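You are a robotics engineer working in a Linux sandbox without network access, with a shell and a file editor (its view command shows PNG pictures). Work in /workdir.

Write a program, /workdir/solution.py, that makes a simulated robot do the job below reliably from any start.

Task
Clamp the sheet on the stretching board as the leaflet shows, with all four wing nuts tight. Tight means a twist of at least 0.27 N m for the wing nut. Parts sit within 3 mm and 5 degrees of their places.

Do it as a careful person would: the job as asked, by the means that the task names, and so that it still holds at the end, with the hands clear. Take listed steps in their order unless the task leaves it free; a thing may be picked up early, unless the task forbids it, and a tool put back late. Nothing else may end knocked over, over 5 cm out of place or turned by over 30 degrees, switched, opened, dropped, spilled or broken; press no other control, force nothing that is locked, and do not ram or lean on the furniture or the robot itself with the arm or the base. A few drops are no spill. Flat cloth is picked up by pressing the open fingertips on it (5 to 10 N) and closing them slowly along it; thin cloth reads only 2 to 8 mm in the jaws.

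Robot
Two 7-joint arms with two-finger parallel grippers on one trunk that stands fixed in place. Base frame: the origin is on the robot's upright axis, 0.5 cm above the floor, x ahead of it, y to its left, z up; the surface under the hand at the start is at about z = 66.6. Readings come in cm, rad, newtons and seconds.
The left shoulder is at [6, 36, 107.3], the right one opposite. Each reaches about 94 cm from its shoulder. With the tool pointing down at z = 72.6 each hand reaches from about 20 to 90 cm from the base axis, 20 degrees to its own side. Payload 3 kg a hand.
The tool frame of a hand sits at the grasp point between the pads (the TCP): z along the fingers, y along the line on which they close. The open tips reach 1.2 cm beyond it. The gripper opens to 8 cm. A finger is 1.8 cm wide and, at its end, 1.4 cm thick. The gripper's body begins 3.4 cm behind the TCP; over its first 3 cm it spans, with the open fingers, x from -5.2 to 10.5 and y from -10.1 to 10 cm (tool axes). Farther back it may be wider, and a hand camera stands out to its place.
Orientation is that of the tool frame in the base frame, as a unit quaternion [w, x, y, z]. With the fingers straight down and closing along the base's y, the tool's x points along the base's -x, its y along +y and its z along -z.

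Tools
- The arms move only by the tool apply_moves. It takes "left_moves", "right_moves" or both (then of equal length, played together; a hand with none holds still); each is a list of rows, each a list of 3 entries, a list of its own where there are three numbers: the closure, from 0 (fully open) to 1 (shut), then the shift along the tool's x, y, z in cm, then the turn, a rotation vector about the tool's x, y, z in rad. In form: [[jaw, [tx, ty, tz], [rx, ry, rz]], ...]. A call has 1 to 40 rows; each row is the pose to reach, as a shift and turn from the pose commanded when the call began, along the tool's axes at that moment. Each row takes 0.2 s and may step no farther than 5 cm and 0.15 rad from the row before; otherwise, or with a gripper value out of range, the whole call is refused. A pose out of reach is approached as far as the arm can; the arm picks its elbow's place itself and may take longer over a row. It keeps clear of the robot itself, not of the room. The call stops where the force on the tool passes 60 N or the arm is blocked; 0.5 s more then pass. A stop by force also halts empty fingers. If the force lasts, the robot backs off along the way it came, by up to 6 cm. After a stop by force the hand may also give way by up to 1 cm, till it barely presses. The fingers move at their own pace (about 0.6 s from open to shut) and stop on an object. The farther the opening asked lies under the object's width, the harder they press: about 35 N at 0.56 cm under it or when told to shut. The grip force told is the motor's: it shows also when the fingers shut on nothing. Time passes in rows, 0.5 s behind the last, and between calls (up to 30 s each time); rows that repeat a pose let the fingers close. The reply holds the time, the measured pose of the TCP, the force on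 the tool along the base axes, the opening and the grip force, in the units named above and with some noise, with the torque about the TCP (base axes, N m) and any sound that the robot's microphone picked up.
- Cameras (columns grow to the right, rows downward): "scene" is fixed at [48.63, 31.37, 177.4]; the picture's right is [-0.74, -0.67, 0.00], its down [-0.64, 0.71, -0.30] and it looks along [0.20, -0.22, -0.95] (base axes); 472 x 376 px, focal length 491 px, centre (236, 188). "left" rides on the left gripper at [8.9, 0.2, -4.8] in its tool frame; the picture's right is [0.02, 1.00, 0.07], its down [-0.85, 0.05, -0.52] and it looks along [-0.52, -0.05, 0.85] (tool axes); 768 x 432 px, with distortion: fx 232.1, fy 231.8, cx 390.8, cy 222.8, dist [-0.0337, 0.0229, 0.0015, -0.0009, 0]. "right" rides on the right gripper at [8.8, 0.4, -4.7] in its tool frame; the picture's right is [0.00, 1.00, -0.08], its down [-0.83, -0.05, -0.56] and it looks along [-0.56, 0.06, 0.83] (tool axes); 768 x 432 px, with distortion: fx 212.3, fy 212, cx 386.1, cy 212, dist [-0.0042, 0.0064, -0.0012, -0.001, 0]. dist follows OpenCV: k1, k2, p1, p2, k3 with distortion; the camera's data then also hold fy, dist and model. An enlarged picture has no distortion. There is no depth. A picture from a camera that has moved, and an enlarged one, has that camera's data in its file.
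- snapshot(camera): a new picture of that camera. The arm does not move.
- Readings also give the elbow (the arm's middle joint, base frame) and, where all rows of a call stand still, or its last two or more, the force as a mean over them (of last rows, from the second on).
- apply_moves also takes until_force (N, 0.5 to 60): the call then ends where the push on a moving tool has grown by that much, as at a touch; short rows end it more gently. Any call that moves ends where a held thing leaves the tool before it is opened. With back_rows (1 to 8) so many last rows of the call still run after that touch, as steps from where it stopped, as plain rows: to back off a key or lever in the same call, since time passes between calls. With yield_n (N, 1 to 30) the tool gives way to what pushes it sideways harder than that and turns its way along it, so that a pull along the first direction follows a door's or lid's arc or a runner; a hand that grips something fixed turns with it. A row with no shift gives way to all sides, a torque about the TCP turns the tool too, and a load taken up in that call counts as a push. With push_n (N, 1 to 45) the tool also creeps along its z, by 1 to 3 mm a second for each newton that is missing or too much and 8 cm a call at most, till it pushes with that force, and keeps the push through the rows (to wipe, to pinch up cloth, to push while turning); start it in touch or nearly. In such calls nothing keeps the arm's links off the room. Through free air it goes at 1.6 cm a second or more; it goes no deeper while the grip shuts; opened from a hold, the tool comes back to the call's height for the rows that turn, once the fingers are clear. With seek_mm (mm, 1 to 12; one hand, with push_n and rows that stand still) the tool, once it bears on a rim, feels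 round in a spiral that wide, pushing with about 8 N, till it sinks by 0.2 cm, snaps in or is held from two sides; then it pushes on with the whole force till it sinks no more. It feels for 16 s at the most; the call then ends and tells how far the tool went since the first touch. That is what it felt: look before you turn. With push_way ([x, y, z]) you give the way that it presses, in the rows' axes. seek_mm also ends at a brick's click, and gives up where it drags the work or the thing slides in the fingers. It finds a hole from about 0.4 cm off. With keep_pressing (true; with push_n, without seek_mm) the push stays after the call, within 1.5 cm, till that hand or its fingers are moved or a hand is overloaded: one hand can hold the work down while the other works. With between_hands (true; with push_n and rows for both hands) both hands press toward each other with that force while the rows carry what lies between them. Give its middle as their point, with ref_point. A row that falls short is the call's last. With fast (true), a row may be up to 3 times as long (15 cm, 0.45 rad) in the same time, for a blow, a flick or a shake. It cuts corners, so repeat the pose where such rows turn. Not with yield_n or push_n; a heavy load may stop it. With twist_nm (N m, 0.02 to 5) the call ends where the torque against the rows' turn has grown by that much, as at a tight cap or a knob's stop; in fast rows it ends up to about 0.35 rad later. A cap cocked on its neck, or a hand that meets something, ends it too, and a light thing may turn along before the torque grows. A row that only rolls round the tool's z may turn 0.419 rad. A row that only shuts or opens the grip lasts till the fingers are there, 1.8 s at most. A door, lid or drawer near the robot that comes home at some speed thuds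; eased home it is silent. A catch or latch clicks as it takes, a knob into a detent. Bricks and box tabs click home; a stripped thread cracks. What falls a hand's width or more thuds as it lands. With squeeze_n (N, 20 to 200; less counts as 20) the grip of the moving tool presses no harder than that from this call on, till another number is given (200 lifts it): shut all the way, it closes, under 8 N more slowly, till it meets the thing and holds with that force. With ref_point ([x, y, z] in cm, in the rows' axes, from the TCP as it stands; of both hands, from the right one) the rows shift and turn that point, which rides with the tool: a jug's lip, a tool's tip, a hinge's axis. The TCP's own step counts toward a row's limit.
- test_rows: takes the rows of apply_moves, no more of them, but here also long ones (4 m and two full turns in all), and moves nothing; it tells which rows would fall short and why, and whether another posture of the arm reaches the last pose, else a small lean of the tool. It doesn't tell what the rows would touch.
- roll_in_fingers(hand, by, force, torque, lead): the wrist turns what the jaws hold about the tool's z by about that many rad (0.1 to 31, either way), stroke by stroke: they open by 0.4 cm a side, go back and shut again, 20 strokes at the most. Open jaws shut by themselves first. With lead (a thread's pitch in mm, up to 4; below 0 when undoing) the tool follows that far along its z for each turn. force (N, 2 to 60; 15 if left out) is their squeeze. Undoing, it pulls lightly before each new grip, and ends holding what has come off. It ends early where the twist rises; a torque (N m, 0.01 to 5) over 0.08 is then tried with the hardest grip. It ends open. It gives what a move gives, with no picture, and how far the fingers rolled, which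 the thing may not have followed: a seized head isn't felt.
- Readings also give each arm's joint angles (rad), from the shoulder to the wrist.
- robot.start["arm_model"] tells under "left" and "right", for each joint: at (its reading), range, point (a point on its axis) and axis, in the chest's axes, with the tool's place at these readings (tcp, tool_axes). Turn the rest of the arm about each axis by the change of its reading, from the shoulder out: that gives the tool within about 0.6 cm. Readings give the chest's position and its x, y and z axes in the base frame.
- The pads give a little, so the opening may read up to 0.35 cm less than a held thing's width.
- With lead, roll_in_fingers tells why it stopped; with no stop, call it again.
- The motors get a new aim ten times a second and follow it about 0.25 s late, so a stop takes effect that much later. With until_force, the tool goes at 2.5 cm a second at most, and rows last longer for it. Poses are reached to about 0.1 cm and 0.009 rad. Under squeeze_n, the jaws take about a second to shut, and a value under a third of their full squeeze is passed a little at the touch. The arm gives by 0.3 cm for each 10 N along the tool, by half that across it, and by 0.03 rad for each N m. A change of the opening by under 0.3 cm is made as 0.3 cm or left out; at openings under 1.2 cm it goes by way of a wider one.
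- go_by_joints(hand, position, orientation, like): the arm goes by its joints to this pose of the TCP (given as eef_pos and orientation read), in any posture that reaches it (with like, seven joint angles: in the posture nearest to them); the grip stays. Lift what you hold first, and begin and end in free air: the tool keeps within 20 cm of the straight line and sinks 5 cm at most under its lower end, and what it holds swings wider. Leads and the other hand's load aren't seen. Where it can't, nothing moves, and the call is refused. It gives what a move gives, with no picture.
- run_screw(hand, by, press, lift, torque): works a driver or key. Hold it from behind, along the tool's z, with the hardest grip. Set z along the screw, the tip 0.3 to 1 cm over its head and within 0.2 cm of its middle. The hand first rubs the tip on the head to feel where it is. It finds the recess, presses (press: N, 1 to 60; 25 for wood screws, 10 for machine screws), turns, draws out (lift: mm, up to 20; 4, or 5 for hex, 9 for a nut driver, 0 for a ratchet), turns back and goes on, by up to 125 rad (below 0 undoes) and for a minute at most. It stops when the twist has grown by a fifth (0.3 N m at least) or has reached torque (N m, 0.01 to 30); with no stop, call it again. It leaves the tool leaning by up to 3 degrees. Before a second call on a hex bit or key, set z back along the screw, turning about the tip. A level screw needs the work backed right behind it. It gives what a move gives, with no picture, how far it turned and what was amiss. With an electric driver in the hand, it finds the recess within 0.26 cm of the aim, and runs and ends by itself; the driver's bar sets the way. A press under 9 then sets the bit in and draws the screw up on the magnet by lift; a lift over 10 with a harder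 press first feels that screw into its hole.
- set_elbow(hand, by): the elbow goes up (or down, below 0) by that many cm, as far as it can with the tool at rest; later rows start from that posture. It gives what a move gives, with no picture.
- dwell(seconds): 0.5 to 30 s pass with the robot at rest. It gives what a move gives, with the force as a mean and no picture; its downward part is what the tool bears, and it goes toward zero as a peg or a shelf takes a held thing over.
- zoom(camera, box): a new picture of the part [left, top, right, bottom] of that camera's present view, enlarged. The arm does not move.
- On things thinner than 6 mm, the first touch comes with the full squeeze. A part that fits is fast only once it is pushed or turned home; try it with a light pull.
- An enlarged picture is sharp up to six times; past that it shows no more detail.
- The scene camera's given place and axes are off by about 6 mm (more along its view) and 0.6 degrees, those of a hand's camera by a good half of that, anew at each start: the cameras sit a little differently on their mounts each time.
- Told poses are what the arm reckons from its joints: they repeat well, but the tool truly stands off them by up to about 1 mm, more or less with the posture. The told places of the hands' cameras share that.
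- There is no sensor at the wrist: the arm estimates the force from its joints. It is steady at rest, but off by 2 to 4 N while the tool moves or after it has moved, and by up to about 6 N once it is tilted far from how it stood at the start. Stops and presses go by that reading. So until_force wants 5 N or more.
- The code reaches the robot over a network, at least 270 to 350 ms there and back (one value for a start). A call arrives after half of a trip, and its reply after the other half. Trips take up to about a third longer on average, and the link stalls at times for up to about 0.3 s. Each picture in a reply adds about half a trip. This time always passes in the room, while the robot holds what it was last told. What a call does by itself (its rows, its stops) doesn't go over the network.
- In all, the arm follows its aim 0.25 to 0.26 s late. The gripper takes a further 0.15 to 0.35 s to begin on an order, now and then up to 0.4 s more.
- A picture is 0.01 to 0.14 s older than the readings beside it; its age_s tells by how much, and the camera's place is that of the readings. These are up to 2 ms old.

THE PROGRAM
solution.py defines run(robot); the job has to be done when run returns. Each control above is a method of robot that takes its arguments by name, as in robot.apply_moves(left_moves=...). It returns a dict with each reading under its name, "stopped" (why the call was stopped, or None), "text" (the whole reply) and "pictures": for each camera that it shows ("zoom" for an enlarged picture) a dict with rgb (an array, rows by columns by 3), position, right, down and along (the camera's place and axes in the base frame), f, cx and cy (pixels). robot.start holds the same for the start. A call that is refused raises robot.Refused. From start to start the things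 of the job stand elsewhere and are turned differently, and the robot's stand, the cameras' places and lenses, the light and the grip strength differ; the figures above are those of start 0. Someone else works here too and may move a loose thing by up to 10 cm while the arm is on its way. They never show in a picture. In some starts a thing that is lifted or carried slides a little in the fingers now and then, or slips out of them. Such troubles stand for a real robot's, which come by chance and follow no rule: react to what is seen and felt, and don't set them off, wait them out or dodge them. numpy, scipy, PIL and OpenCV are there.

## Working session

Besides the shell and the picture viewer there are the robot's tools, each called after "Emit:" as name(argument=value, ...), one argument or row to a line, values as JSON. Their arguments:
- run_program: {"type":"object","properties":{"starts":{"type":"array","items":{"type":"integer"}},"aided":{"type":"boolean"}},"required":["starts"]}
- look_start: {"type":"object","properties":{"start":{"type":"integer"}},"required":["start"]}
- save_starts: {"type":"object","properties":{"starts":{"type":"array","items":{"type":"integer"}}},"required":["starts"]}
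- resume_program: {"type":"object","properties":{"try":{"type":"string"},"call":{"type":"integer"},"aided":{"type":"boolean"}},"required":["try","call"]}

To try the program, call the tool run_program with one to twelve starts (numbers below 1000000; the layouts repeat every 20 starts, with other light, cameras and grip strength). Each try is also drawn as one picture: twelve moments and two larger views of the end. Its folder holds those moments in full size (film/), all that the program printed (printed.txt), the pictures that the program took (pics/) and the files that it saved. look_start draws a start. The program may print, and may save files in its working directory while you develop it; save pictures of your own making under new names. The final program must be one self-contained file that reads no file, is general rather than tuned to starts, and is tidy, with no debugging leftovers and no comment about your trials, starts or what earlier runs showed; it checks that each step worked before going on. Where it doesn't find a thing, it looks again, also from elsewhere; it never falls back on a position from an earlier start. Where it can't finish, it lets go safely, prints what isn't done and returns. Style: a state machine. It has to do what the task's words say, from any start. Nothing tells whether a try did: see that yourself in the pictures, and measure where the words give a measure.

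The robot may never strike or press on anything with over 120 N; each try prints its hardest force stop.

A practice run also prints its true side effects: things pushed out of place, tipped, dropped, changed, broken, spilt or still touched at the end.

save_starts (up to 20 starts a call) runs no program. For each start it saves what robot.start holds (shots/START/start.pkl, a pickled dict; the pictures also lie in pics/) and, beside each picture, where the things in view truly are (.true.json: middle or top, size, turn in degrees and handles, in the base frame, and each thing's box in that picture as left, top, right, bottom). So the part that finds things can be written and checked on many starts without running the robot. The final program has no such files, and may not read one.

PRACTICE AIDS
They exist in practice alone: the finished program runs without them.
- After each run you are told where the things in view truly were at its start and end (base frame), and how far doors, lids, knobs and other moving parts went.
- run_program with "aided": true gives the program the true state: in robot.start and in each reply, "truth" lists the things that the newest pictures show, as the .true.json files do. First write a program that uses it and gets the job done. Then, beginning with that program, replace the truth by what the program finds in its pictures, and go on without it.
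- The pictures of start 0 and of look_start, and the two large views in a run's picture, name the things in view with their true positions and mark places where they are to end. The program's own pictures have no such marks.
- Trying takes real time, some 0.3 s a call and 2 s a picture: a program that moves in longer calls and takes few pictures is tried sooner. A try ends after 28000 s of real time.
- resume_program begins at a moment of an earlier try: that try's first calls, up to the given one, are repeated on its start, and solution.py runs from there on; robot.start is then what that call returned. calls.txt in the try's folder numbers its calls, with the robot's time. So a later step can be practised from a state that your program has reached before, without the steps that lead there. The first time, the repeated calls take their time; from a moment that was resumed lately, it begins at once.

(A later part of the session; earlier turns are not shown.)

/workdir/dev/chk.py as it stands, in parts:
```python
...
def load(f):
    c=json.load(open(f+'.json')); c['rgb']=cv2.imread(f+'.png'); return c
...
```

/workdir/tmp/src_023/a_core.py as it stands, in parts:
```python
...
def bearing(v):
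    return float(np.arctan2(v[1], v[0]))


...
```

Emit:
run_program(
  starts=[160,165,173,170,179,177,171,166,176,162,164,175],
  aided=true,
)

```text
start 160: the program ran to its end; ended at 1728 s after 718 calls; force stops 0; side effects: none; picture: runs/024_start160/film.png
truly, at the start (base frame, cm): stretching board middle [76.0, 2.5, 68.6], turned -11.0 degrees; short clamp bar middle [77.8, 32.6, 67.8], turned 157.0 degrees; long clamp bar middle [74.8, 26.7, 67.8], turned 153.0 degrees; short clamp bar middle [69.4, -23.4, 67.8], turned 152.0 degrees; long clamp bar middle [73.0, -19.5, 67.8], turned 147.0 degrees; wing nut middle [83.0, 46.7, 67.2], turned 105.0 degrees; wing nut middle [66.2, 19.8, 67.2], turned 15.0 degrees; wing nut middle [76.3, -41.8, 67.2], turned -59.0 degrees; wing nut middle [61.1, -27.0, 67.8], turned 126.0 degrees; wing nut tray middle [69.9, -23.0, 67.2], turned -117.0 degrees; clamp bar tray middle [80.0, 32.1, 67.2], turned -116.0 degrees
truly, at the end (base frame, cm): stretching board middle [74.5, 2.7, 68.6], turned -12.0 degrees; short clamp bar middle [63.4, 4.9, 69.0], turned 78.0 degrees; long clamp bar middle [76.2, 10.7, 69.0], turned 168.0 degrees; short clamp bar middle [85.8, 0.3, 69.0], turned -102.0 degrees; long clamp bar middle [72.9, -5.3, 69.0], turned 168.0 degrees; wing nut middle [65.0, 13.0, 70.6], turned -39.0 degrees; wing nut middle [87.4, 8.4, 70.6], turned -143.0 degrees; wing nut middle [61.7, -3.0, 70.6], turned -132.0 degrees; wing nut middle [84.1, -7.6, 70.6], turned 106.0 degrees; wing nut tray middle [69.9, -23.0, 67.2], turned -117.0 degrees; sample pan tin middle [74.4, -63.3, 65.1], turned 35.0 degrees; clamp bar tray middle [80.1, 32.1, 67.2], turned -116.0 degrees
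truly, parts that move: teal mailer left inner wall turns from 90 (shut) to 0 (open) degrees: -0 at the start, -0 to -0 on the way, -0 at the end; teal mailer left wall top turns from 90 (shut) to 0 (open) degrees: -0 at the start, -0 to -0 on the way, -0 at the end; teal mailer left outer wall turns from 90 (shut) to 0 (open) degrees: -0 at the start, -0 to -0 on the way, -0 at the end; teal mailer left back ear turns from 90 (shut) to 0 (open) degrees: 0 at the start, 0 to 0 on the way, 0 at the end
fetch_bar: the short part is no longer where it was seen
Done: all four bars are in place and all four wing nuts are tight.

start 165: the program ran to its end; ended at 2235 s after 1003 calls; force stops 0; side effects: none; picture: runs/024_start165/film.png
truly, at the start (base frame, cm): stretching board middle [79.5, 3.6, 81.2], turned -125.0 degrees; short clamp bar middle [96.3, 30.3, 80.3], turned -29.0 degrees; long clamp bar middle [90.9, 24.2, 80.3], turned 141.0 degrees; short clamp bar middle [61.3, -20.8, 80.3], turned -31.0 degrees; long clamp bar middle [65.7, -15.0, 80.3], turned 134.0 degrees; wing nut middle [92.5, 16.8, 79.7], turned 63.0 degrees; wing nut middle [96.3, 36.1, 80.2], turned -111.0 degrees; wing nut middle [72.6, -14.9, 79.6], turned -43.0 degrees; wing nut middle [65.1, -29.3, 80.2], turned -174.0 degrees; wing nut tray middle [60.3, -19.7, 79.5], turned -131.0 degrees
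truly, at the end (base frame, cm): stretching board middle [78.0, 4.9, 81.2], turned -125.0 degrees; short clamp bar middle [85.5, 15.7, 81.6], turned -35.0 degrees; long clamp bar middle [85.7, -0.4, 81.6], turned 55.0 degrees; short clamp bar middle [70.5, -5.9, 81.6], turned -35.0 degrees; long clamp bar middle [70.3, 10.3, 81.7], turned 55.0 degrees; wing nut middle [77.8, 20.9, 83.4], turned -159.0 degrees; wing nut middle [96.2, 35.9, 80.2], turned -110.0 degrees; wing nut middle [93.1, 10.3, 83.4], turned 9.0 degrees; wing nut middle [78.1, -11.2, 83.4], turned 155.0 degrees; wing nut tray middle [60.3, -19.7, 79.5], turned -131.0 degrees; sample pan tin middle [34.1, -62.0, 75.0], turned -53.0 degrees
plan_nut: a finger came down on something
drag_nut: there is no way to get at a wing nut
drag_nut: there is no way to get at a wing nut
drag_nut: there is no way to get at a wing nut
drag_nut: there is no way to get at a wing nut
drag_nut: there is no way to get at a wing nut
drag_nut: there is no way to get at a wing nut
drag_nut: there is no way to get at a wing nut
drag_nut: there is no way to get at a wing nut
Not done: 0 bars are not in place and 1 wing nuts are not tight.

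start 173: the program ran to its end; ended at 1028 s after 499 calls; force stops 0; side effects: none; picture: runs/024_start173/film.png
truly, at the start (base frame, cm): stretching board middle [41.9, 19.7, 93.4], turned 106.0 degrees; short clamp bar middle [37.5, 49.0, 92.3], turned 176.0 degrees; long clamp bar middle [36.5, 41.4, 92.3], turned -173.0 degrees; short clamp bar middle [49.6, -15.3, 92.3], turned -160.0 degrees; long clamp bar middle [48.3, -9.5, 92.3], turned -159.0 degrees; wing nut middle [29.3, 55.1, 92.2], turned -63.0 degrees; wing nut middle [44.1, 52.7, 92.2], turned -132.0 degrees; wing nut middle [50.5, -30.2, 91.5], turned 26.0 degrees; wing nut middle [50.0, -1.6, 91.5], turned -113.0 degrees; stretcher leaflet middle [78.9, 18.6, 105.8], turned -80.0 degrees; wing nut tray middle [50.9, -15.8, 91.5], turned -71.0 degrees; clamp bar tray middle [37.5, 49.0, 91.5], turned -84.0 degrees
truly, at the end (base frame, cm): stretching board middle [41.8, 19.6, 93.4], turned 106.0 degrees; short clamp bar middle [38.2, 32.2, 93.9], turned -164.0 degrees; long clamp bar middle [50.8, 22.2, 93.9], turned 106.0 degrees; short clamp bar middle [45.4, 7.1, 93.9], turned -164.0 degrees; long clamp bar middle [48.3, -9.5, 92.3], turned -159.0 degrees; wing nut middle [29.4, 54.9, 92.1], turned -63.0 degrees; wing nut middle [43.9, 52.5, 92.1], turned -132.0 degrees; wing nut middle [50.5, -30.2, 91.5], turned 26.0 degrees; wing nut middle [50.0, -1.6, 91.5], turned -113.0 degrees; clamp bar tray middle [37.5, 49.0, 91.5], turned -84.0 degrees; wing nut tray middle [50.9, -15.8, 91.5], turned -71.0 degrees; sample pan tin middle [70.1, -59.4, 85.8], turned 6.0 degrees
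fetch_bar: the right hand fell short by 6.6 cm
fetch_bar: the right hand fell short by 6.1 cm
fetch_bar: the right hand fell short by 10.7 cm
fetch_bar: the right hand fell short by 6.2 cm
fetch_bar: the right hand fell short by 10.3 cm
fetch_bar: the right hand fell short by 10.5 cm
fetch_bar: the right hand fell short by 10.4 cm
fetch_bar: the right hand fell short by 10.3 cm
fetch_bar: the right hand fell short by 10.6 cm
Not done: 1 bars are not in place and 4 wing nuts are not tight.

start 170: the program ran to its end; ended at 1928 s after 845 calls; force stops 0; side effects: stretch tray0 was pushed out of place; picture: runs/024_start170/film.png
truly, at the start (base frame, cm): stretching board middle [58.8, 18.8, 76.2], turned -13.0 degrees; short clamp bar middle [60.7, 49.8, 75.3], turned 179.0 degrees; long clamp bar middle [56.8, 40.8, 75.3], turned -171.0 degrees; short clamp bar middle [61.8, -7.3, 75.3], turned 169.0 degrees; long clamp bar middle [64.1, -1.5, 75.3], turned 173.0 degrees; wing nut middle [67.4, 38.6, 74.9], turned 115.0 degrees; wing nut middle [46.9, 52.8, 75.2], turned 84.0 degrees; wing nut middle [61.9, -11.8, 75.2], turned -10.0 degrees; wing nut middle [72.9, -19.5, 74.6], turned 125.0 degrees; wing nut tray middle [63.4, -6.6, 74.5], turned -88.0 degrees; clamp bar tray middle [57.6, 47.5, 74.5], turned -80.0 degrees
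truly, at the end (base frame, cm): stretching board middle [59.0, 18.7, 76.2], turned -15.0 degrees; short clamp bar middle [47.1, 21.9, 76.6], turned 75.0 degrees; long clamp bar middle [61.2, 27.3, 76.7], turned 165.0 degrees; short clamp bar middle [70.9, 15.5, 76.6], turned -105.0 degrees; long clamp bar middle [56.8, 10.2, 76.6], turned -15.0 degrees; wing nut middle [61.7, 32.2, 78.3], turned -12.0 degrees; wing nut middle [73.1, 24.1, 78.4], turned -128.0 degrees; wing nut middle [68.6, 7.1, 78.4], turned -85.0 degrees; wing nut middle [44.8, 13.4, 78.4], turned -180.0 degrees; clamp bar tray middle [67.8, 42.4, 76.5], turned -165.0 degrees; teal mailer left inner wall middle [78.1, -61.2, 74.3], turned to -0.0 degrees (shut 90.0, open 0.0); teal mailer left front ear middle [71.5, -69.4, 74.3], turned to -0.0 degrees (shut 90.0, open 0.0); sample pan tin middle [83.8, -47.9, 75.0], turned -50.0 degrees; teal mailer left wall top middle [78.5, -64.3, 74.3], turned to -0.0 degrees (shut 90.0, open 0.0)
truly, parts that move: teal mailer left inner wall turns from 90 (shut) to 0 (open) degrees: -0 at the start, -0 to -0 on the way, -0 at the end; teal mailer left front ear turns from 90 (shut) to 0 (open) degrees: -0 at the start, -0 to -0 on the way, -0 at the end; teal mailer left wall top turns from 90 (shut) to 0 (open) degrees: -0 at the start, -0 to -0 on the way, -0 at the end; teal mailer left back ear turns from 90 (shut) to 0 (open) degrees: 0 at the start, 0 to 0 on the way, 0 at the end; teal mailer left outer wall turns from 90 (shut) to 0 (open) degrees: -0 at the start, -0 to -0 on the way, -0 at the end; teal mailer left lid wing turns from 90 (shut) to 0 (open) degrees: 0 at the start, 0 to 0 on the way, 0 at the end
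check_bar: the bar isn't on its studs
check_bar: the bar isn't on its studs
put_down: stopped in row 18 (left hand): the held thing left the tool; the commanded pose is now the measured one
plan_nut: the wing nut has gone from the board
plan_nut: the wing nut has gone from the board
plan_nut: the wing nut has gone from the board
choose: no loose wing nut is in sight
choose: no loose wing nut is in sight
choose: no loose wing nut is in sight
Not done: 0 bars are not in place and 1 wing nuts are not tight.

start 179: the program ran to its end; ended at 1889 s after 773 calls; force stops 0; side effects: none; picture: runs/024_start179/film.png
truly, at the start (base frame, cm): stretching board middle [61.1, 2.9, 67.0], turned -18.0 degrees; short clamp bar middle [68.3, 27.5, 66.1], turned 149.0 degrees; long clamp bar middle [68.3, 22.0, 66.1], turned 150.0 degrees; short clamp bar middle [44.1, -21.7, 66.1], turned 163.0 degrees; long clamp bar middle [44.3, -16.0, 66.1], turned 158.0 degrees; wing nut middle [75.4, 31.1, 66.1], turned 11.0 degrees; wing nut middle [88.5, 31.7, 65.6], turned 80.0 degrees; wing nut middle [40.6, -40.3, 65.6], turned 6.0 degrees; wing nut middle [40.9, -30.3, 66.1], turned -78.0 degrees; clamp bar tray middle [71.8, 26.3, 65.5], turned -123.0 degrees; stretcher leaflet middle [88.0, -12.8, 77.4], turned -121.0 degrees; wing nut tray middle [42.3, -23.8, 65.5], turned -113.0 degrees
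truly, at the end (base frame, cm): stretching board middle [61.3, 2.9, 67.0], turned -19.0 degrees; short clamp bar middle [49.6, 6.8, 67.4], turned 72.0 degrees; long clamp bar middle [64.2, 11.3, 67.4], turned 161.0 degrees; short clamp bar middle [73.0, -1.1, 67.4], turned -109.0 degrees; long clamp bar middle [58.5, -5.4, 67.4], turned 161.0 degrees; wing nut middle [75.8, 7.3, 69.0], turned -61.0 degrees; wing nut middle [52.4, 15.2, 69.0], turned -168.0 degrees; wing nut middle [46.8, -1.5, 69.0], turned 111.0 degrees; wing nut middle [70.2, -9.4, 69.0], turned 15.0 degrees; wing nut tray middle [42.6, -23.7, 65.5], turned -113.0 degrees; sample pan tin middle [34.6, -69.0, 72.4], turned -166.0 degrees; clamp bar tray middle [72.1, 26.4, 65.5], turned -123.0 degrees
truly, parts that move: teal mailer left inner wall turns from 90 (shut) to 0 (open) degrees: -0 at the start, -0 to -0 on the way, -0 at the end; teal mailer left wall top turns from 90 (shut) to 0 (open) degrees: -0 at the start, -0 to -0 on the way, -0 at the end; teal mailer left outer wall turns from 90 (shut) to 0 (open) degrees: -0 at the start, -0 to -0 on the way, -0 at the end; teal mailer left back ear turns from 90 (shut) to 0 (open) degrees: 0 at the start, 0 to 0 on the way, 0 at the end
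put_down: stopped in row 10 (left hand): the held thing left the tool; the commanded pose is now the measured one
plan_nut: stopped in row 4 (left hand): the held thing left the tool; the commanded pose is now the measured one
put_down: stopped in row 16 (left hand): the held thing left the tool; the commanded pose is now the measured one
Done: all four bars are in place and all four wing nuts are tight.

start 177: the program ran to its end; ended at 1633 s after 679 calls; force stops 0; side effects: none; picture: runs/024_start177/film.png
truly, at the start (base frame, cm): stretching board middle [64.2, 1.1, 72.3], turned 176.0 degrees; short clamp bar middle [70.0, 26.5, 71.4], turned -179.0 degrees; long clamp bar middle [70.3, 20.3, 71.4], turned 179.0 degrees; short clamp bar middle [62.2, -24.9, 71.4], turned -11.0 degrees; long clamp bar middle [64.7, -17.8, 71.4], turned -179.0 degrees; wing nut middle [71.6, 32.3, 71.3], turned 77.0 degrees; wing nut middle [75.7, 38.0, 70.7], turned -15.0 degrees; wing nut middle [68.0, -40.1, 70.7], turned 162.0 degrees; wing nut middle [50.6, -38.9, 70.7], turned 144.0 degrees; wing nut tray middle [64.7, -25.0, 70.7], turned -92.0 degrees; clamp bar tray middle [71.7, 25.7, 70.7], turned -90.0 degrees
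truly, at the end (base frame, cm): stretching board middle [64.7, 1.3, 72.3], turned 174.0 degrees; short clamp bar middle [76.9, -0.1, 72.7], turned 84.0 degrees; long clamp bar middle [65.7, 10.0, 72.7], turned 174.0 degrees; short clamp bar middle [52.5, 2.6, 72.7], turned 84.0 degrees; long clamp bar middle [63.8, -7.4, 72.7], turned 173.0 degrees; wing nut middle [77.8, 8.6, 74.5], turned -161.0 degrees; wing nut middle [53.5, 11.3, 74.5], turned -92.0 degrees; wing nut middle [51.6, -6.0, 74.5], turned 1.0 degrees; wing nut middle [75.8, -8.7, 74.5], turned 87.0 degrees; sample pan tin middle [59.0, -66.9, 72.9], turned -38.0 degrees; wing nut tray middle [64.7, -25.1, 70.7], turned -92.0 degrees; clamp bar tray middle [71.7, 25.7, 70.7], turned -90.0 degrees; teal mailer left inner wall middle [57.9, -80.5, 72.2], turned to -0.0 degrees (shut 90.0, open 0.0)
truly, parts that move: teal mailer left inner wall turns from 90 (shut) to 0 (open) degrees: -0 at the start, -0 to -0 on the way, -0 at the end
plan_nut: the nut part is no longer where it was seen
Done: all four bars are in place and all four wing nuts are tight.

start 171: the program ran to its end; ended at 1617 s after 689 calls; force stops 0; side effects: none; picture: runs/024_start171/film.png
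truly, at the start (base frame, cm): stretching board middle [60.2, -9.5, 84.2], turned 175.0 degrees; short clamp bar middle [57.1, 19.4, 83.2], turned 171.0 degrees; long clamp bar middle [58.1, 13.3, 83.2], turned -11.0 degrees; short clamp bar middle [54.3, -43.1, 83.2], turned 163.0 degrees; long clamp bar middle [53.9, -36.2, 83.2], turned 169.0 degrees; wing nut middle [47.0, 31.7, 82.5], turned 149.0 degrees; wing nut middle [53.1, 33.5, 82.5], turned 65.0 degrees; wing nut middle [51.4, -47.7, 83.2], turned -5.0 degrees; wing nut middle [61.3, -53.7, 83.2], turned 164.0 degrees; clamp bar tray middle [59.4, 18.8, 82.4], turned -94.0 degrees; wing nut tray middle [53.3, -43.9, 82.4], turned -101.0 degrees; stretcher leaflet middle [89.3, -18.8, 96.7], turned -94.0 degrees
truly, at the end (base frame, cm): stretching board middle [60.4, -9.3, 84.2], turned 174.0 degrees; short clamp bar middle [47.1, -7.8, 84.7], turned 84.0 degrees; long clamp bar middle [61.5, 0.2, 84.7], turned -6.0 degrees; short clamp bar middle [73.9, -10.8, 84.7], turned -96.0 degrees; long clamp bar middle [59.4, -18.9, 84.7], turned 174.0 degrees; wing nut middle [48.2, 1.7, 86.5], turned -137.0 degrees; wing nut middle [74.8, -1.3, 86.5], turned -21.0 degrees; wing nut middle [72.7, -20.3, 86.5], turned -113.0 degrees; wing nut middle [46.0, -17.3, 86.5], turned -38.0 degrees; wing nut tray middle [53.3, -43.9, 82.4], turned -101.0 degrees; clamp bar tray middle [59.4, 18.8, 82.4], turned -94.0 degrees
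plan_nut: the nut part is no longer where it was seen
Done: all four bars are in place and all four wing nuts are tight.

start 166: the program ran to its end; ended at 1753 s after 700 calls; force stops 0; side effects: none; picture: runs/024_start166/film.png
truly, at the start (base frame, cm): stretching board middle [69.6, 2.9, 75.2], turned -106.0 degrees; short clamp bar middle [71.7, 37.0, 74.3], turned 168.0 degrees; long clamp bar middle [70.6, 28.9, 74.3], turned -13.0 degrees; short clamp bar middle [58.0, -23.1, 74.3], turned 179.0 degrees; long clamp bar middle [57.7, -17.4, 74.3], turned 173.0 degrees; wing nut middle [76.1, 20.5, 73.7], turned 82.0 degrees; wing nut middle [59.2, 42.4, 74.3], turned 62.0 degrees; wing nut middle [52.0, -34.3, 73.7], turned -92.0 degrees; wing nut middle [61.0, -35.2, 73.7], turned 179.0 degrees; wing nut tray middle [59.0, -22.5, 73.6], turned -96.0 degrees; clamp bar tray middle [71.3, 34.5, 73.6], turned -92.0 degrees
truly, at the end (base frame, cm): stretching board middle [69.9, 3.0, 75.2], turned -107.0 degrees; short clamp bar middle [73.4, 14.5, 75.6], turned 163.0 degrees; long clamp bar middle [61.8, 5.5, 75.6], turned -107.0 degrees; short clamp bar middle [66.5, -8.5, 75.6], turned 164.0 degrees; long clamp bar middle [78.2, 0.6, 75.6], turned -107.0 degrees; wing nut middle [81.5, 12.0, 77.2], turned 163.0 degrees; wing nut middle [65.2, 16.9, 77.2], turned 154.0 degrees; wing nut middle [58.3, -6.0, 77.2], turned 136.0 degrees; wing nut middle [74.6, -10.9, 77.2], turned -62.0 degrees; clamp bar tray middle [71.2, 34.4, 73.6], turned -92.0 degrees; wing nut tray middle [59.0, -22.5, 73.6], turned -96.0 degrees; sample pan tin middle [58.0, -69.3, 68.3], turned 30.0 degrees
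truly, parts that move: teal mailer left inner wall turns from 90 (shut) to 0 (open) degrees: -0 at the start, -0 to -0 on the way, -0 at the end; teal mailer left wall top turns from 90 (shut) to 0 (open) degrees: -0 at the start, -0 to -0 on the way, -0 at the end
fetch_bar: the short part is no longer where it was seen
Done: all four bars are in place and all four wing nuts are tight.

start 176: the program ran to its end; ended at 1511 s after 623 calls; force stops 0; side effects: none; picture: runs/024_start176/film.png
truly, at the start (base frame, cm): stretching board middle [50.2, 6.4, 60.4], turned 6.0 degrees; short clamp bar middle [53.4, 39.6, 59.6], turned 176.0 degrees; long clamp bar middle [51.8, 33.0, 59.6], turned 162.0 degrees; short clamp bar middle [56.0, -18.8, 59.6], turned 166.0 degrees; long clamp bar middle [56.9, -12.7, 59.6], turned 176.0 degrees; wing nut middle [41.8, 43.6, 59.6], turned 19.0 degrees; wing nut middle [59.1, -6.3, 59.1], turned -69.0 degrees; wing nut middle [55.3, -34.1, 59.1], turned -172.0 degrees; clamp bar tray middle [51.6, 37.4, 59.0], turned -91.0 degrees; wing nut tray middle [57.3, -18.1, 59.0], turned -99.0 degrees; stretcher leaflet middle [81.9, 9.0, 69.8], turned -81.0 degrees
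truly, at the end (base frame, cm): stretching board middle [50.7, 6.7, 60.4], turned 4.0 degrees; short clamp bar middle [39.3, 5.9, 60.8], turned 94.0 degrees; long clamp bar middle [50.2, 14.8, 60.8], turned -176.0 degrees; short clamp bar middle [62.2, 7.4, 60.8], turned -86.0 degrees; long clamp bar middle [51.3, -1.5, 60.8], turned -176.0 degrees; wing nut middle [38.7, 14.0, 62.3], turned -73.0 degrees; wing nut middle [61.5, 15.6, 62.3], turned 10.0 degrees; wing nut middle [62.7, -0.6, 62.3], turned 111.0 degrees; wing nut middle [39.9, -2.3, 62.3], turned -141.0 degrees; clamp bar tray middle [51.6, 37.4, 59.0], turned -92.0 degrees; sample pan tin middle [66.0, -59.0, 63.5], turned 0.0 degrees; teal mailer left inner wall middle [65.2, -69.2, 62.9], turned to -0.0 degrees (shut 90.0, open 0.0); wing nut tray middle [57.3, -18.1, 59.0], turned -99.0 degrees; teal mailer left wall top middle [65.5, -72.0, 62.9], turned to -0.0 degrees (shut 90.0, open 0.0); teal mailer left front ear middle [58.7, -76.7, 62.9], turned to -0.0 degrees (shut 90.0, open 0.0); teal mailer left outer wall middle [65.8, -75.0, 62.9], turned to -0.0 degrees (shut 90.0, open 0.0)
truly, parts that move: teal mailer left inner wall turns from 90 (shut) to 0 (open) degrees: -0 at the start, -0 to -0 on the way, -0 at the end; teal mailer left wall top turns from 90 (shut) to 0 (open) degrees: -0 at the start, -0 to -0 on the way, -0 at the end; teal mailer left outer wall turns from 90 (shut) to 0 (open) degrees: -0 at the start, -0 to -0 on the way, -0 at the end; teal mailer left front ear turns from 90 (shut) to 0 (open) degrees: -0 at the start, -0 to -0 on the way, -0 at the end
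calibrate: the sheet's rim doesn't show clearly
Done: all four bars are in place and all four wing nuts are tight.

start 162: the program ran to its end; ended at 1594 s after 673 calls; force stops 0; side effects: none; picture: runs/024_start162/film.png
truly, at the start (base frame, cm): stretching board middle [51.4, 12.7, 82.5], turned -146.0 degrees; short clamp bar middle [43.9, 43.6, 81.5], turned -155.0 degrees; long clamp bar middle [48.1, 40.4, 81.5], turned -152.0 degrees; short clamp bar middle [59.2, -17.1, 81.5], turned 173.0 degrees; long clamp bar middle [57.0, -9.1, 81.5], turned -171.0 degrees; wing nut middle [39.7, 56.8, 80.9], turned -167.0 degrees; wing nut middle [53.5, 55.8, 81.5], turned 143.0 degrees; wing nut middle [51.6, -36.0, 80.9], turned 78.0 degrees; wing nut middle [66.4, -32.0, 80.9], turned -150.0 degrees; clamp bar tray middle [44.8, 45.2, 80.8], turned -66.0 degrees; wing nut tray middle [58.4, -16.8, 80.8], turned -80.0 degrees
truly, at the end (base frame, cm): stretching board middle [52.0, 12.6, 82.5], turned -146.0 degrees; short clamp bar middle [63.6, 20.4, 82.9], turned 123.0 degrees; long clamp bar middle [46.5, 20.9, 82.9], turned -147.0 degrees; short clamp bar middle [40.3, 4.9, 82.9], turned -56.0 degrees; long clamp bar middle [57.4, 4.4, 82.9], turned -147.0 degrees; wing nut middle [58.1, 28.6, 84.7], turned -92.0 degrees; wing nut middle [69.1, 12.0, 84.7], turned 166.0 degrees; wing nut middle [34.9, 13.2, 84.7], turned 128.0 degrees; wing nut middle [45.9, -3.3, 84.7], turned -121.0 degrees; clamp bar tray middle [44.8, 45.1, 80.8], turned -66.0 degrees; wing nut tray middle [58.4, -16.8, 80.8], turned -80.0 degrees; sample pan tin middle [79.1, -61.6, 80.3], turned -77.0 degrees
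truly, parts that move: teal mailer left inner wall turns from 90 (shut) to 0 (open) degrees: -0 at the start, -0 to -0 on the way, -0 at the end
choose: no loose wing nut is in sight
choose: no loose wing nut is in sight
Done: all four bars are in place and all four wing nuts are tight.

start 164: the program ran to its end; ended at 1589 s after 642 calls; force stops 0; side effects: none; picture: runs/024_start164/film.png
truly, at the start (base frame, cm): stretching board middle [66.4, 9.5, 80.4], turned -87.0 degrees; short clamp bar middle [59.7, 45.6, 79.4], turned 167.0 degrees; long clamp bar middle [58.6, 38.7, 79.4], turned -9.0 degrees; short clamp bar middle [60.9, -23.0, 79.4], turned -171.0 degrees; long clamp bar middle [60.5, -15.1, 79.4], turned -172.0 degrees; wing nut middle [65.3, 28.6, 78.7], turned 126.0 degrees; wing nut middle [44.4, 27.1, 78.7], turned -8.0 degrees; wing nut middle [47.9, -9.7, 78.7], turned -32.0 degrees; wing nut middle [63.7, -36.1, 78.7], turned -68.0 degrees; wing nut tray middle [59.9, -21.8, 78.6], turned -89.0 degrees; clamp bar tray middle [60.5, 43.1, 78.6], turned -88.0 degrees
truly, at the end (base frame, cm): stretching board middle [66.9, 9.5, 80.4], turned -88.0 degrees; short clamp bar middle [66.5, 22.8, 80.9], turned -178.0 degrees; long clamp bar middle [76.3, 10.0, 80.9], turned -88.0 degrees; short clamp bar middle [67.4, -3.7, 80.9], turned -178.0 degrees; long clamp bar middle [57.5, 9.2, 80.9], turned -88.0 degrees; wing nut middle [76.7, -3.3, 82.8], turned -67.0 degrees; wing nut middle [75.8, 23.0, 82.8], turned 117.0 degrees; wing nut middle [58.0, -3.9, 82.8], turned -56.0 degrees; wing nut middle [57.1, 22.4, 82.8], turned 112.0 degrees; clamp bar tray middle [60.5, 43.1, 78.6], turned -88.0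 degrees; wing nut tray middle [60.0, -21.9, 78.6], turned -88.0 degrees; sample pan tin middle [70.2, -73.7, 81.9], turned 19.0 degrees
Done: all four bars are in place and all four wing nuts are tight.

start 175: the program ran to its end; ended at 1714 s after 742 calls; force stops 0; side effects: none; picture: runs/024_start175/film.png
truly, at the start (base frame, cm): stretching board middle [60.0, 7.6, 70.7], turned 14.0 degrees; short clamp bar middle [61.3, 35.5, 69.9], turned 165.0 degrees; long clamp bar middle [61.2, 29.4, 69.9], turned 174.0 degrees; short clamp bar middle [59.3, -19.1, 69.9], turned -180.0 degrees; long clamp bar middle [60.9, -15.2, 69.9], turned 179.0 degrees; wing nut middle [62.6, 47.9, 69.4], turned 172.0 degrees; wing nut middle [54.0, 46.5, 69.4], turned -55.0 degrees; wing nut middle [63.2, -36.0, 69.4], turned 69.0 degrees; wing nut middle [64.9, -28.2, 69.9], turned -1.0 degrees; clamp bar tray middle [61.5, 33.6, 69.3], turned -86.0 degrees; wing nut tray middle [58.5, -20.9, 69.3], turned -100.0 degrees; stretcher leaflet middle [88.2, 6.8, 80.5], turned -90.0 degrees
truly, at the end (base frame, cm): stretching board middle [60.1, 7.7, 70.7], turned 12.0 degrees; short clamp bar middle [71.7, 10.3, 71.1], turned 102.0 degrees; long clamp bar middle [58.3, 15.9, 71.1], turned -168.0 degrees; short clamp bar middle [48.5, 5.1, 71.1], turned -78.0 degrees; long clamp bar middle [61.9, -0.5, 71.1], turned -168.0 degrees; wing nut middle [69.8, 18.4, 72.7], turned 147.0 degrees; wing nut middle [46.8, 13.4, 72.7], turned 39.0 degrees; wing nut middle [50.4, -3.0, 72.7], turned -56.0 degrees; wing nut middle [73.4, 2.0, 72.7], turned -135.0 degrees; clamp bar tray middle [61.5, 33.6, 69.3], turned -86.0 degrees; sample pan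 tin middle [56.0, -63.1, 68.0], turned -19.0 degrees; wing nut tray middle [57.3, -18.3, 69.3], turned -88.0 degrees; teal mailer left inner wall middle [54.3, -76.1, 66.1], turned to -0.0 degrees (shut 90.0, open 0.0)
truly, parts that move: teal mailer left inner wall turns from 90 (shut) to 0 (open) degrees: -0 at the start, -0 to -0 on the way, -0 at the end
plan_nut: stopped in row 3 (right hand): the held thing left the tool; the commanded pose is now the measured one
put_down: stopped in row 5 (right hand): the held thing left the tool; the commanded pose is now the measured one
Done: all four bars are in place and all four wing nuts are tight.
```

```bash
cd /workdir && cat > dev/f.sh <<'E'
#!/bin/sh
# f.sh RUN PATTERN BEFORE [AFTER] [width] [count]
sed -e 's/#/ #/' runs/$1/log.txt | grep -v -E "choose ->|fit_board|find_surr|room_in" | grep -m${6:-1} -B$3 -A${4:-0} -E "$2" | sed -e "s/[{}']//g;s/  */ /g;s/\[ /[/g;s/ \]/]/g;s/stopped in row \([0-9]*\) ([a-z]* hand): the force on the tool changed.*/STOP\1/;s/; the comm.*//;s/until_force:/uf/;s/hand out of reach, approached as far as the arm can//;s/push_way: [^]]*]//" | cut -c1-${5:-180}; echo
E
sh dev/f.sh 024_start173 "fetch_bar the right" 9 0 200; grep -h -E "set_elbow|go_by_joints" runs/024_*/log.txt | cut -c1-150 | head -8; grep -c -E "set_elbow" runs/024_*/log.txt | tr '\n' ' '; python3 - <<'E'
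exec(open('dev/lib.py').read())
A=pickle.load(open('runs/024_start173/arm.pkl','rb'))
for a in A:
    if 178<=a[0]<=194: print(a[0],a[1],a[2],'%.2f'%bearing(-a[3][:,0]),np.array(a[4]),a[5])
E
```

```text
 388.8 #181 set_elbow None [-1.147, -0.241, 0.588, 2.016, 0.136, 1.328, -0.604] [9.79, 33.29, 139.58]
 388.8 #181 straighten -> None [-1.147, -0.241, 0.588, 2.016, 0.136, 1.328, -0.604] [9.79, 33.29, 139.58]
 388.8 #182 bar_grasp -> grasp right [42.35 -11.82 93.85] yaw 0.37 pitch 0.00 open 4.0 cost 0.76 
 405.1 #188 measure_stud -> [36.61 4.52 95.98] off [0.01 0.01 -0.02] kz 1.287
 408.4 #189 TEXT right : row 9 (row 9: the arm would meet the other arm; short by 3.3 cm and 0.0 rad)
 409.4 #190 TEXT right : row 1 (row 1: the arm would meet the other arm; short by 3.3 cm and 0.0 rad)
 410.4 #191 TEXT right : row 1 (row 1: the arm would meet the other arm; short by 3.3 cm and 0.0 rad)
 411.3 #192 TEXT right : row 1 (row 1: the arm would meet the other arm; short by 3.3 cm and 0.0 rad)
 411.3 #192 !! measure_stud the right hand fell short by 6.6 cm
 411.3 #192 !! fetch_bar the right hand fell short by 6.6 cm

 999.6 #413       set_elbow None [0.436, -0.304, -0.702, 2.384, -0.234, 1.004, -0.122] [5.11, 42.29, 139.29]
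 567.7 #245       set_elbow None [0.307, -0.271, -0.628, 2.339, -0.185, 1.03, -0.209] [5.49, 41.2, 139.5]
1778.0 #797       set_elbow None [0.438, -0.34, -0.604, 2.402, -0.218, 1.038, -0.023] [4.17, 42.0, 139.43]
1892.3 #855       set_elbow None [0.319, -0.323, -0.49, 2.407, -0.183, 1.026, -0.056] [4.3, 40.71, 139.6]
1862.3 #815       set_elbow None [0.459, -0.274, -0.63, 2.485, -0.208, 0.892, -0.019] [6.3, -41.3, 139.49]
 388.8 #181       set_elbow None [-1.147, -0.241, 0.588, 2.016, 0.136, 1.328, -0.604] [9.79, 33.29, 139.58]
 733.3 #353       set_elbow None [-2.574, 0.457, 2.519, 2.168, -0.264, 1.358, 0.047] [1.92, -44.31, 138.61]
 739.2 #354       go_by_joints None [0.14, -0.379, -0.274, 2.182, -0.103, 1.325, -0.093] [1.98, -38.79, 139.61]
runs/024_start160/log.txt:0 runs/024_start162/log.txt:0 runs/024_start164/log.txt:1 runs/024_start165/log.txt:3 runs/024_start166/log.txt:0 runs/024_start170/log.txt:1 runs/024_start171/log.txt:0 runs/024_start173/log.txt:3 runs/024_start175/log.txt:1 runs/024_start176/log.txt:1 runs/024_start177/log.txt:0 runs/024_start179/log.txt:0 178 left [53.37 13.37 95.97] -1.28 [-1.286 -0.944  1.567  2.194  1.04   1.229 -1.524] [6.7, 9.09, 125.82]
179 left [53.29 13.19 98.52] -1.28 [-1.262 -0.925  1.513  2.176  0.995  1.265 -1.503] [6.2, 9.69, 126.69]
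180 left [ 49.94  59.71 117.73] 0.00 [-1.958 -0.677  1.131  1.979  0.606  1.506 -0.974] [19.41, 23.0, 134.1]
183 right [ 43.9   19.71 111.63] 0.29 [0.735 0.621 0.293 1.052 0.024 1.721 0.709] [22.8, -17.6, 128.4]
185 right [39.29 10.56 99.84] 1.86 [ 0.504  0.152  0.449  2.1   -0.037  0.876 -0.887] [14.9, -27.01, 137.41]
187 right [30.76  7.95 99.92] 1.86 [ 0.541 -0.061  0.504  2.34   0.098  0.82  -0.878] [8.48, -29.89, 139.29]
189 right [25.05 26.55 99.86] 1.86 [ 0.819  0.41   0.51   1.772 -0.208  0.976 -0.456] [16.21, -19.19, 133.39]
190 right [25.08 26.53 99.88] 1.86 [ 0.819  0.408  0.51   1.772 -0.208  0.976 -0.456] [16.19, -19.29, 133.41]
191 right [25.07 26.53 99.88] 1.86 [ 0.819  0.408  0.51   1.772 -0.208  0.976 -0.456] [16.2, -19.21, 133.39]
192 right [25.08 26.53 99.88] 1.86 [ 0.819  0.408  0.51   1.772 -0.208  0.976 -0.456] [16.2, -19.21, 133.39]
193 right [25.08 26.53 99.88] 1.86 [ 0.819  0.408  0.51   1.772 -0.208  0.976 -0.456] [16.2, -19.21, 133.39]
194 right [ 25.07  26.55 101.21] 1.86 [ 0.815  0.394  0.515  1.758 -0.199  1.002 -0.461] [15.89, -19.61, 133.7]
```

```bash
cd /workdir && sh dev/f.sh 024_start170 "check_bar the bar" 12 0 170 2;  sh dev/f.sh 024_start170 "left the tool" 10 0 170
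```

```text
 157.0 #68 r uf 7 [56.88, -6.37, 75.92] yaw -0.19 F [0.8, 0.2, 0.8] Mz 0.02 w 3.79 
 157.0 #68 touch take -0.00
 158.6 #69 r squeeze_n: 200 [56.89, -6.37, 75.93] yaw -0.19 F [0.8, 0.3, 0.7] Mz 0.02 w 2.53 
 160.0 #70 fetch_bar -> seat_bar 
 164.8 #72 see_held_bar -> short[66.44 19.4 80.04] x[0.24 0.97 -0.02] z[0. 0.02 1.] TRUE [66.3, 19.3, 81.2] y-104.0 t0 HELD short[-5.2 -0.01 1.8] x[-1. 0. 0.02] z[-0.02 -
 174.0 #77 r uf 8 [69.59, 10.95, 79.61] yaw 1.34 F [1.3, 2.5, 1.9] Mz 0.07 w 2.53 
 174.0 #77 touch seat_bar 0.09
 174.0 #78 see_held_bar -> short[70.8 15.99 77.83] x[0.23 0.97 -0.02] z[-0. 0.02 1.] TRUE [70.7, 15.9, 79.0] y-103.0 t1 HELD short[-5.17 -0.01 1.85] x[-1. 0. 0.03] z[-0.0
 179.9 #80 r uf 8 [69.71, 10.88, 77.45] yaw 1.33 F [0.8, 0.9, 0.1] Mz 0.14 w 2.53 
 179.9 #80 touch lower_bar 0.03
 185.7 #84 seat_bar -> check_bar 
 194.3 #88 bar_on_studs -> None 
 194.3 #88 !! check_bar the bar isnt on its studs
--
 435.0 #194 touch seat_bar 0.11
 435.0 #195 see_held_bar -> long[56.76 10.33 77.27] x[0.97 -0.23 0.] z[-0. 0. 1.] TRUE [56.7, 10.3, 78.3] y-13.0 t2 HELD long[-7.07 0.01 1.9] x[-1. 0. 0.02] z[-0.02 0.03 
 440.0 #197 r uf 8 [49.88, 11.87, 77.95] yaw -0.24 F [-0.3, -1.4, 1.2] Mz 0.12 w 2.53 STOP13
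 440.0 #197 touch lower_bar 0.41
 443.1 #199 r uf 8 [49.77, 11.75, 77.96] yaw -0.23 F [-1.1, -1.7, 4.9] Mz 0.09 w 2.53 STOP5
 443.1 #199 touch lower_bar 0.42
 445.7 #201 r uf 10 [49.75, 11.67, 77.95] yaw -0.25 F [0.1, 1.4, 6.3] Mz -0.03 w 2.53 
 445.7 #201 touch lower_bar 0.41
 448.3 #203 r uf 16 [49.78, 11.82, 77.95] yaw -0.24 F [0.0, -1.5, 12.4] Mz 0.18 w 2.53 
 448.3 #203 touch lower_bar 0.41
 454.6 #207 seat_bar -> check_bar 
 460.9 #211 bar_on_studs -> long[56.73 9.93 76.84] x[-0.97 0.25 -0.07] z[-0.07 0.02 1.] 
 460.9 #211 !! check_bar the bar isnt on its studs

 889.8 #401 measure_nut -> nut[66.44 38.2 74.86] x[-0.36 0.78 0.51] z[0.93 0.35 0.12] TRUE [67.4, 38.5, 74.9] y115.0 t83
 889.8 #402 nut_grasp -> grasp left [66.98 38.35 76.03] yaw 0.43 pitch 0.00 open 4.5 cost 2.80 
 894.1 #404 fit in take shift [-0.07 -0.02 0.1] turn [0.01 0. -0.] sup [0.99] TRUE [67.4, 38.5, 74.9] y115.0 t83
 899.6 #406 l uf 7 [67.0, 38.33, 75.82] yaw 0.42 F [0.4, -1.6, -0.4] Mz 0.24 w 4.47 
 899.6 #406 touch take 0.04
 902.0 #407 l squeeze_n: 25 [67.12, 38.2, 76.08] yaw 0.42 F [-0.2, -4.3, 4.9] Mz -0.06 w 1.83 
 903.7 #408 plan_nut -> put_down 
 903.7 #409 test [row 8 (row 8: joint 7 at its end (1 is at the shoulder); short by 0.4 cm and 0.785 rad; another posture of the arm reaches the last pose)]
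 903.7 #410 test [row 8 (row 8: joint 7 at its end (1 is at the shoulder); short by 0.2 cm and 0.524 rad; another posture of the arm reaches the last pose)]
 903.7 #411 put_down -> ([58.94 19.08 78.04], yaw -2.62 pitch 0.11) 
 909.1 #412 l [62.67, 28.22, 81.97] yaw -1.18 F [-0.5, -0.6, -0.8] Mz 0.09 w 0.27 stopped in row 18 (left hand): the held thing left the tool
```

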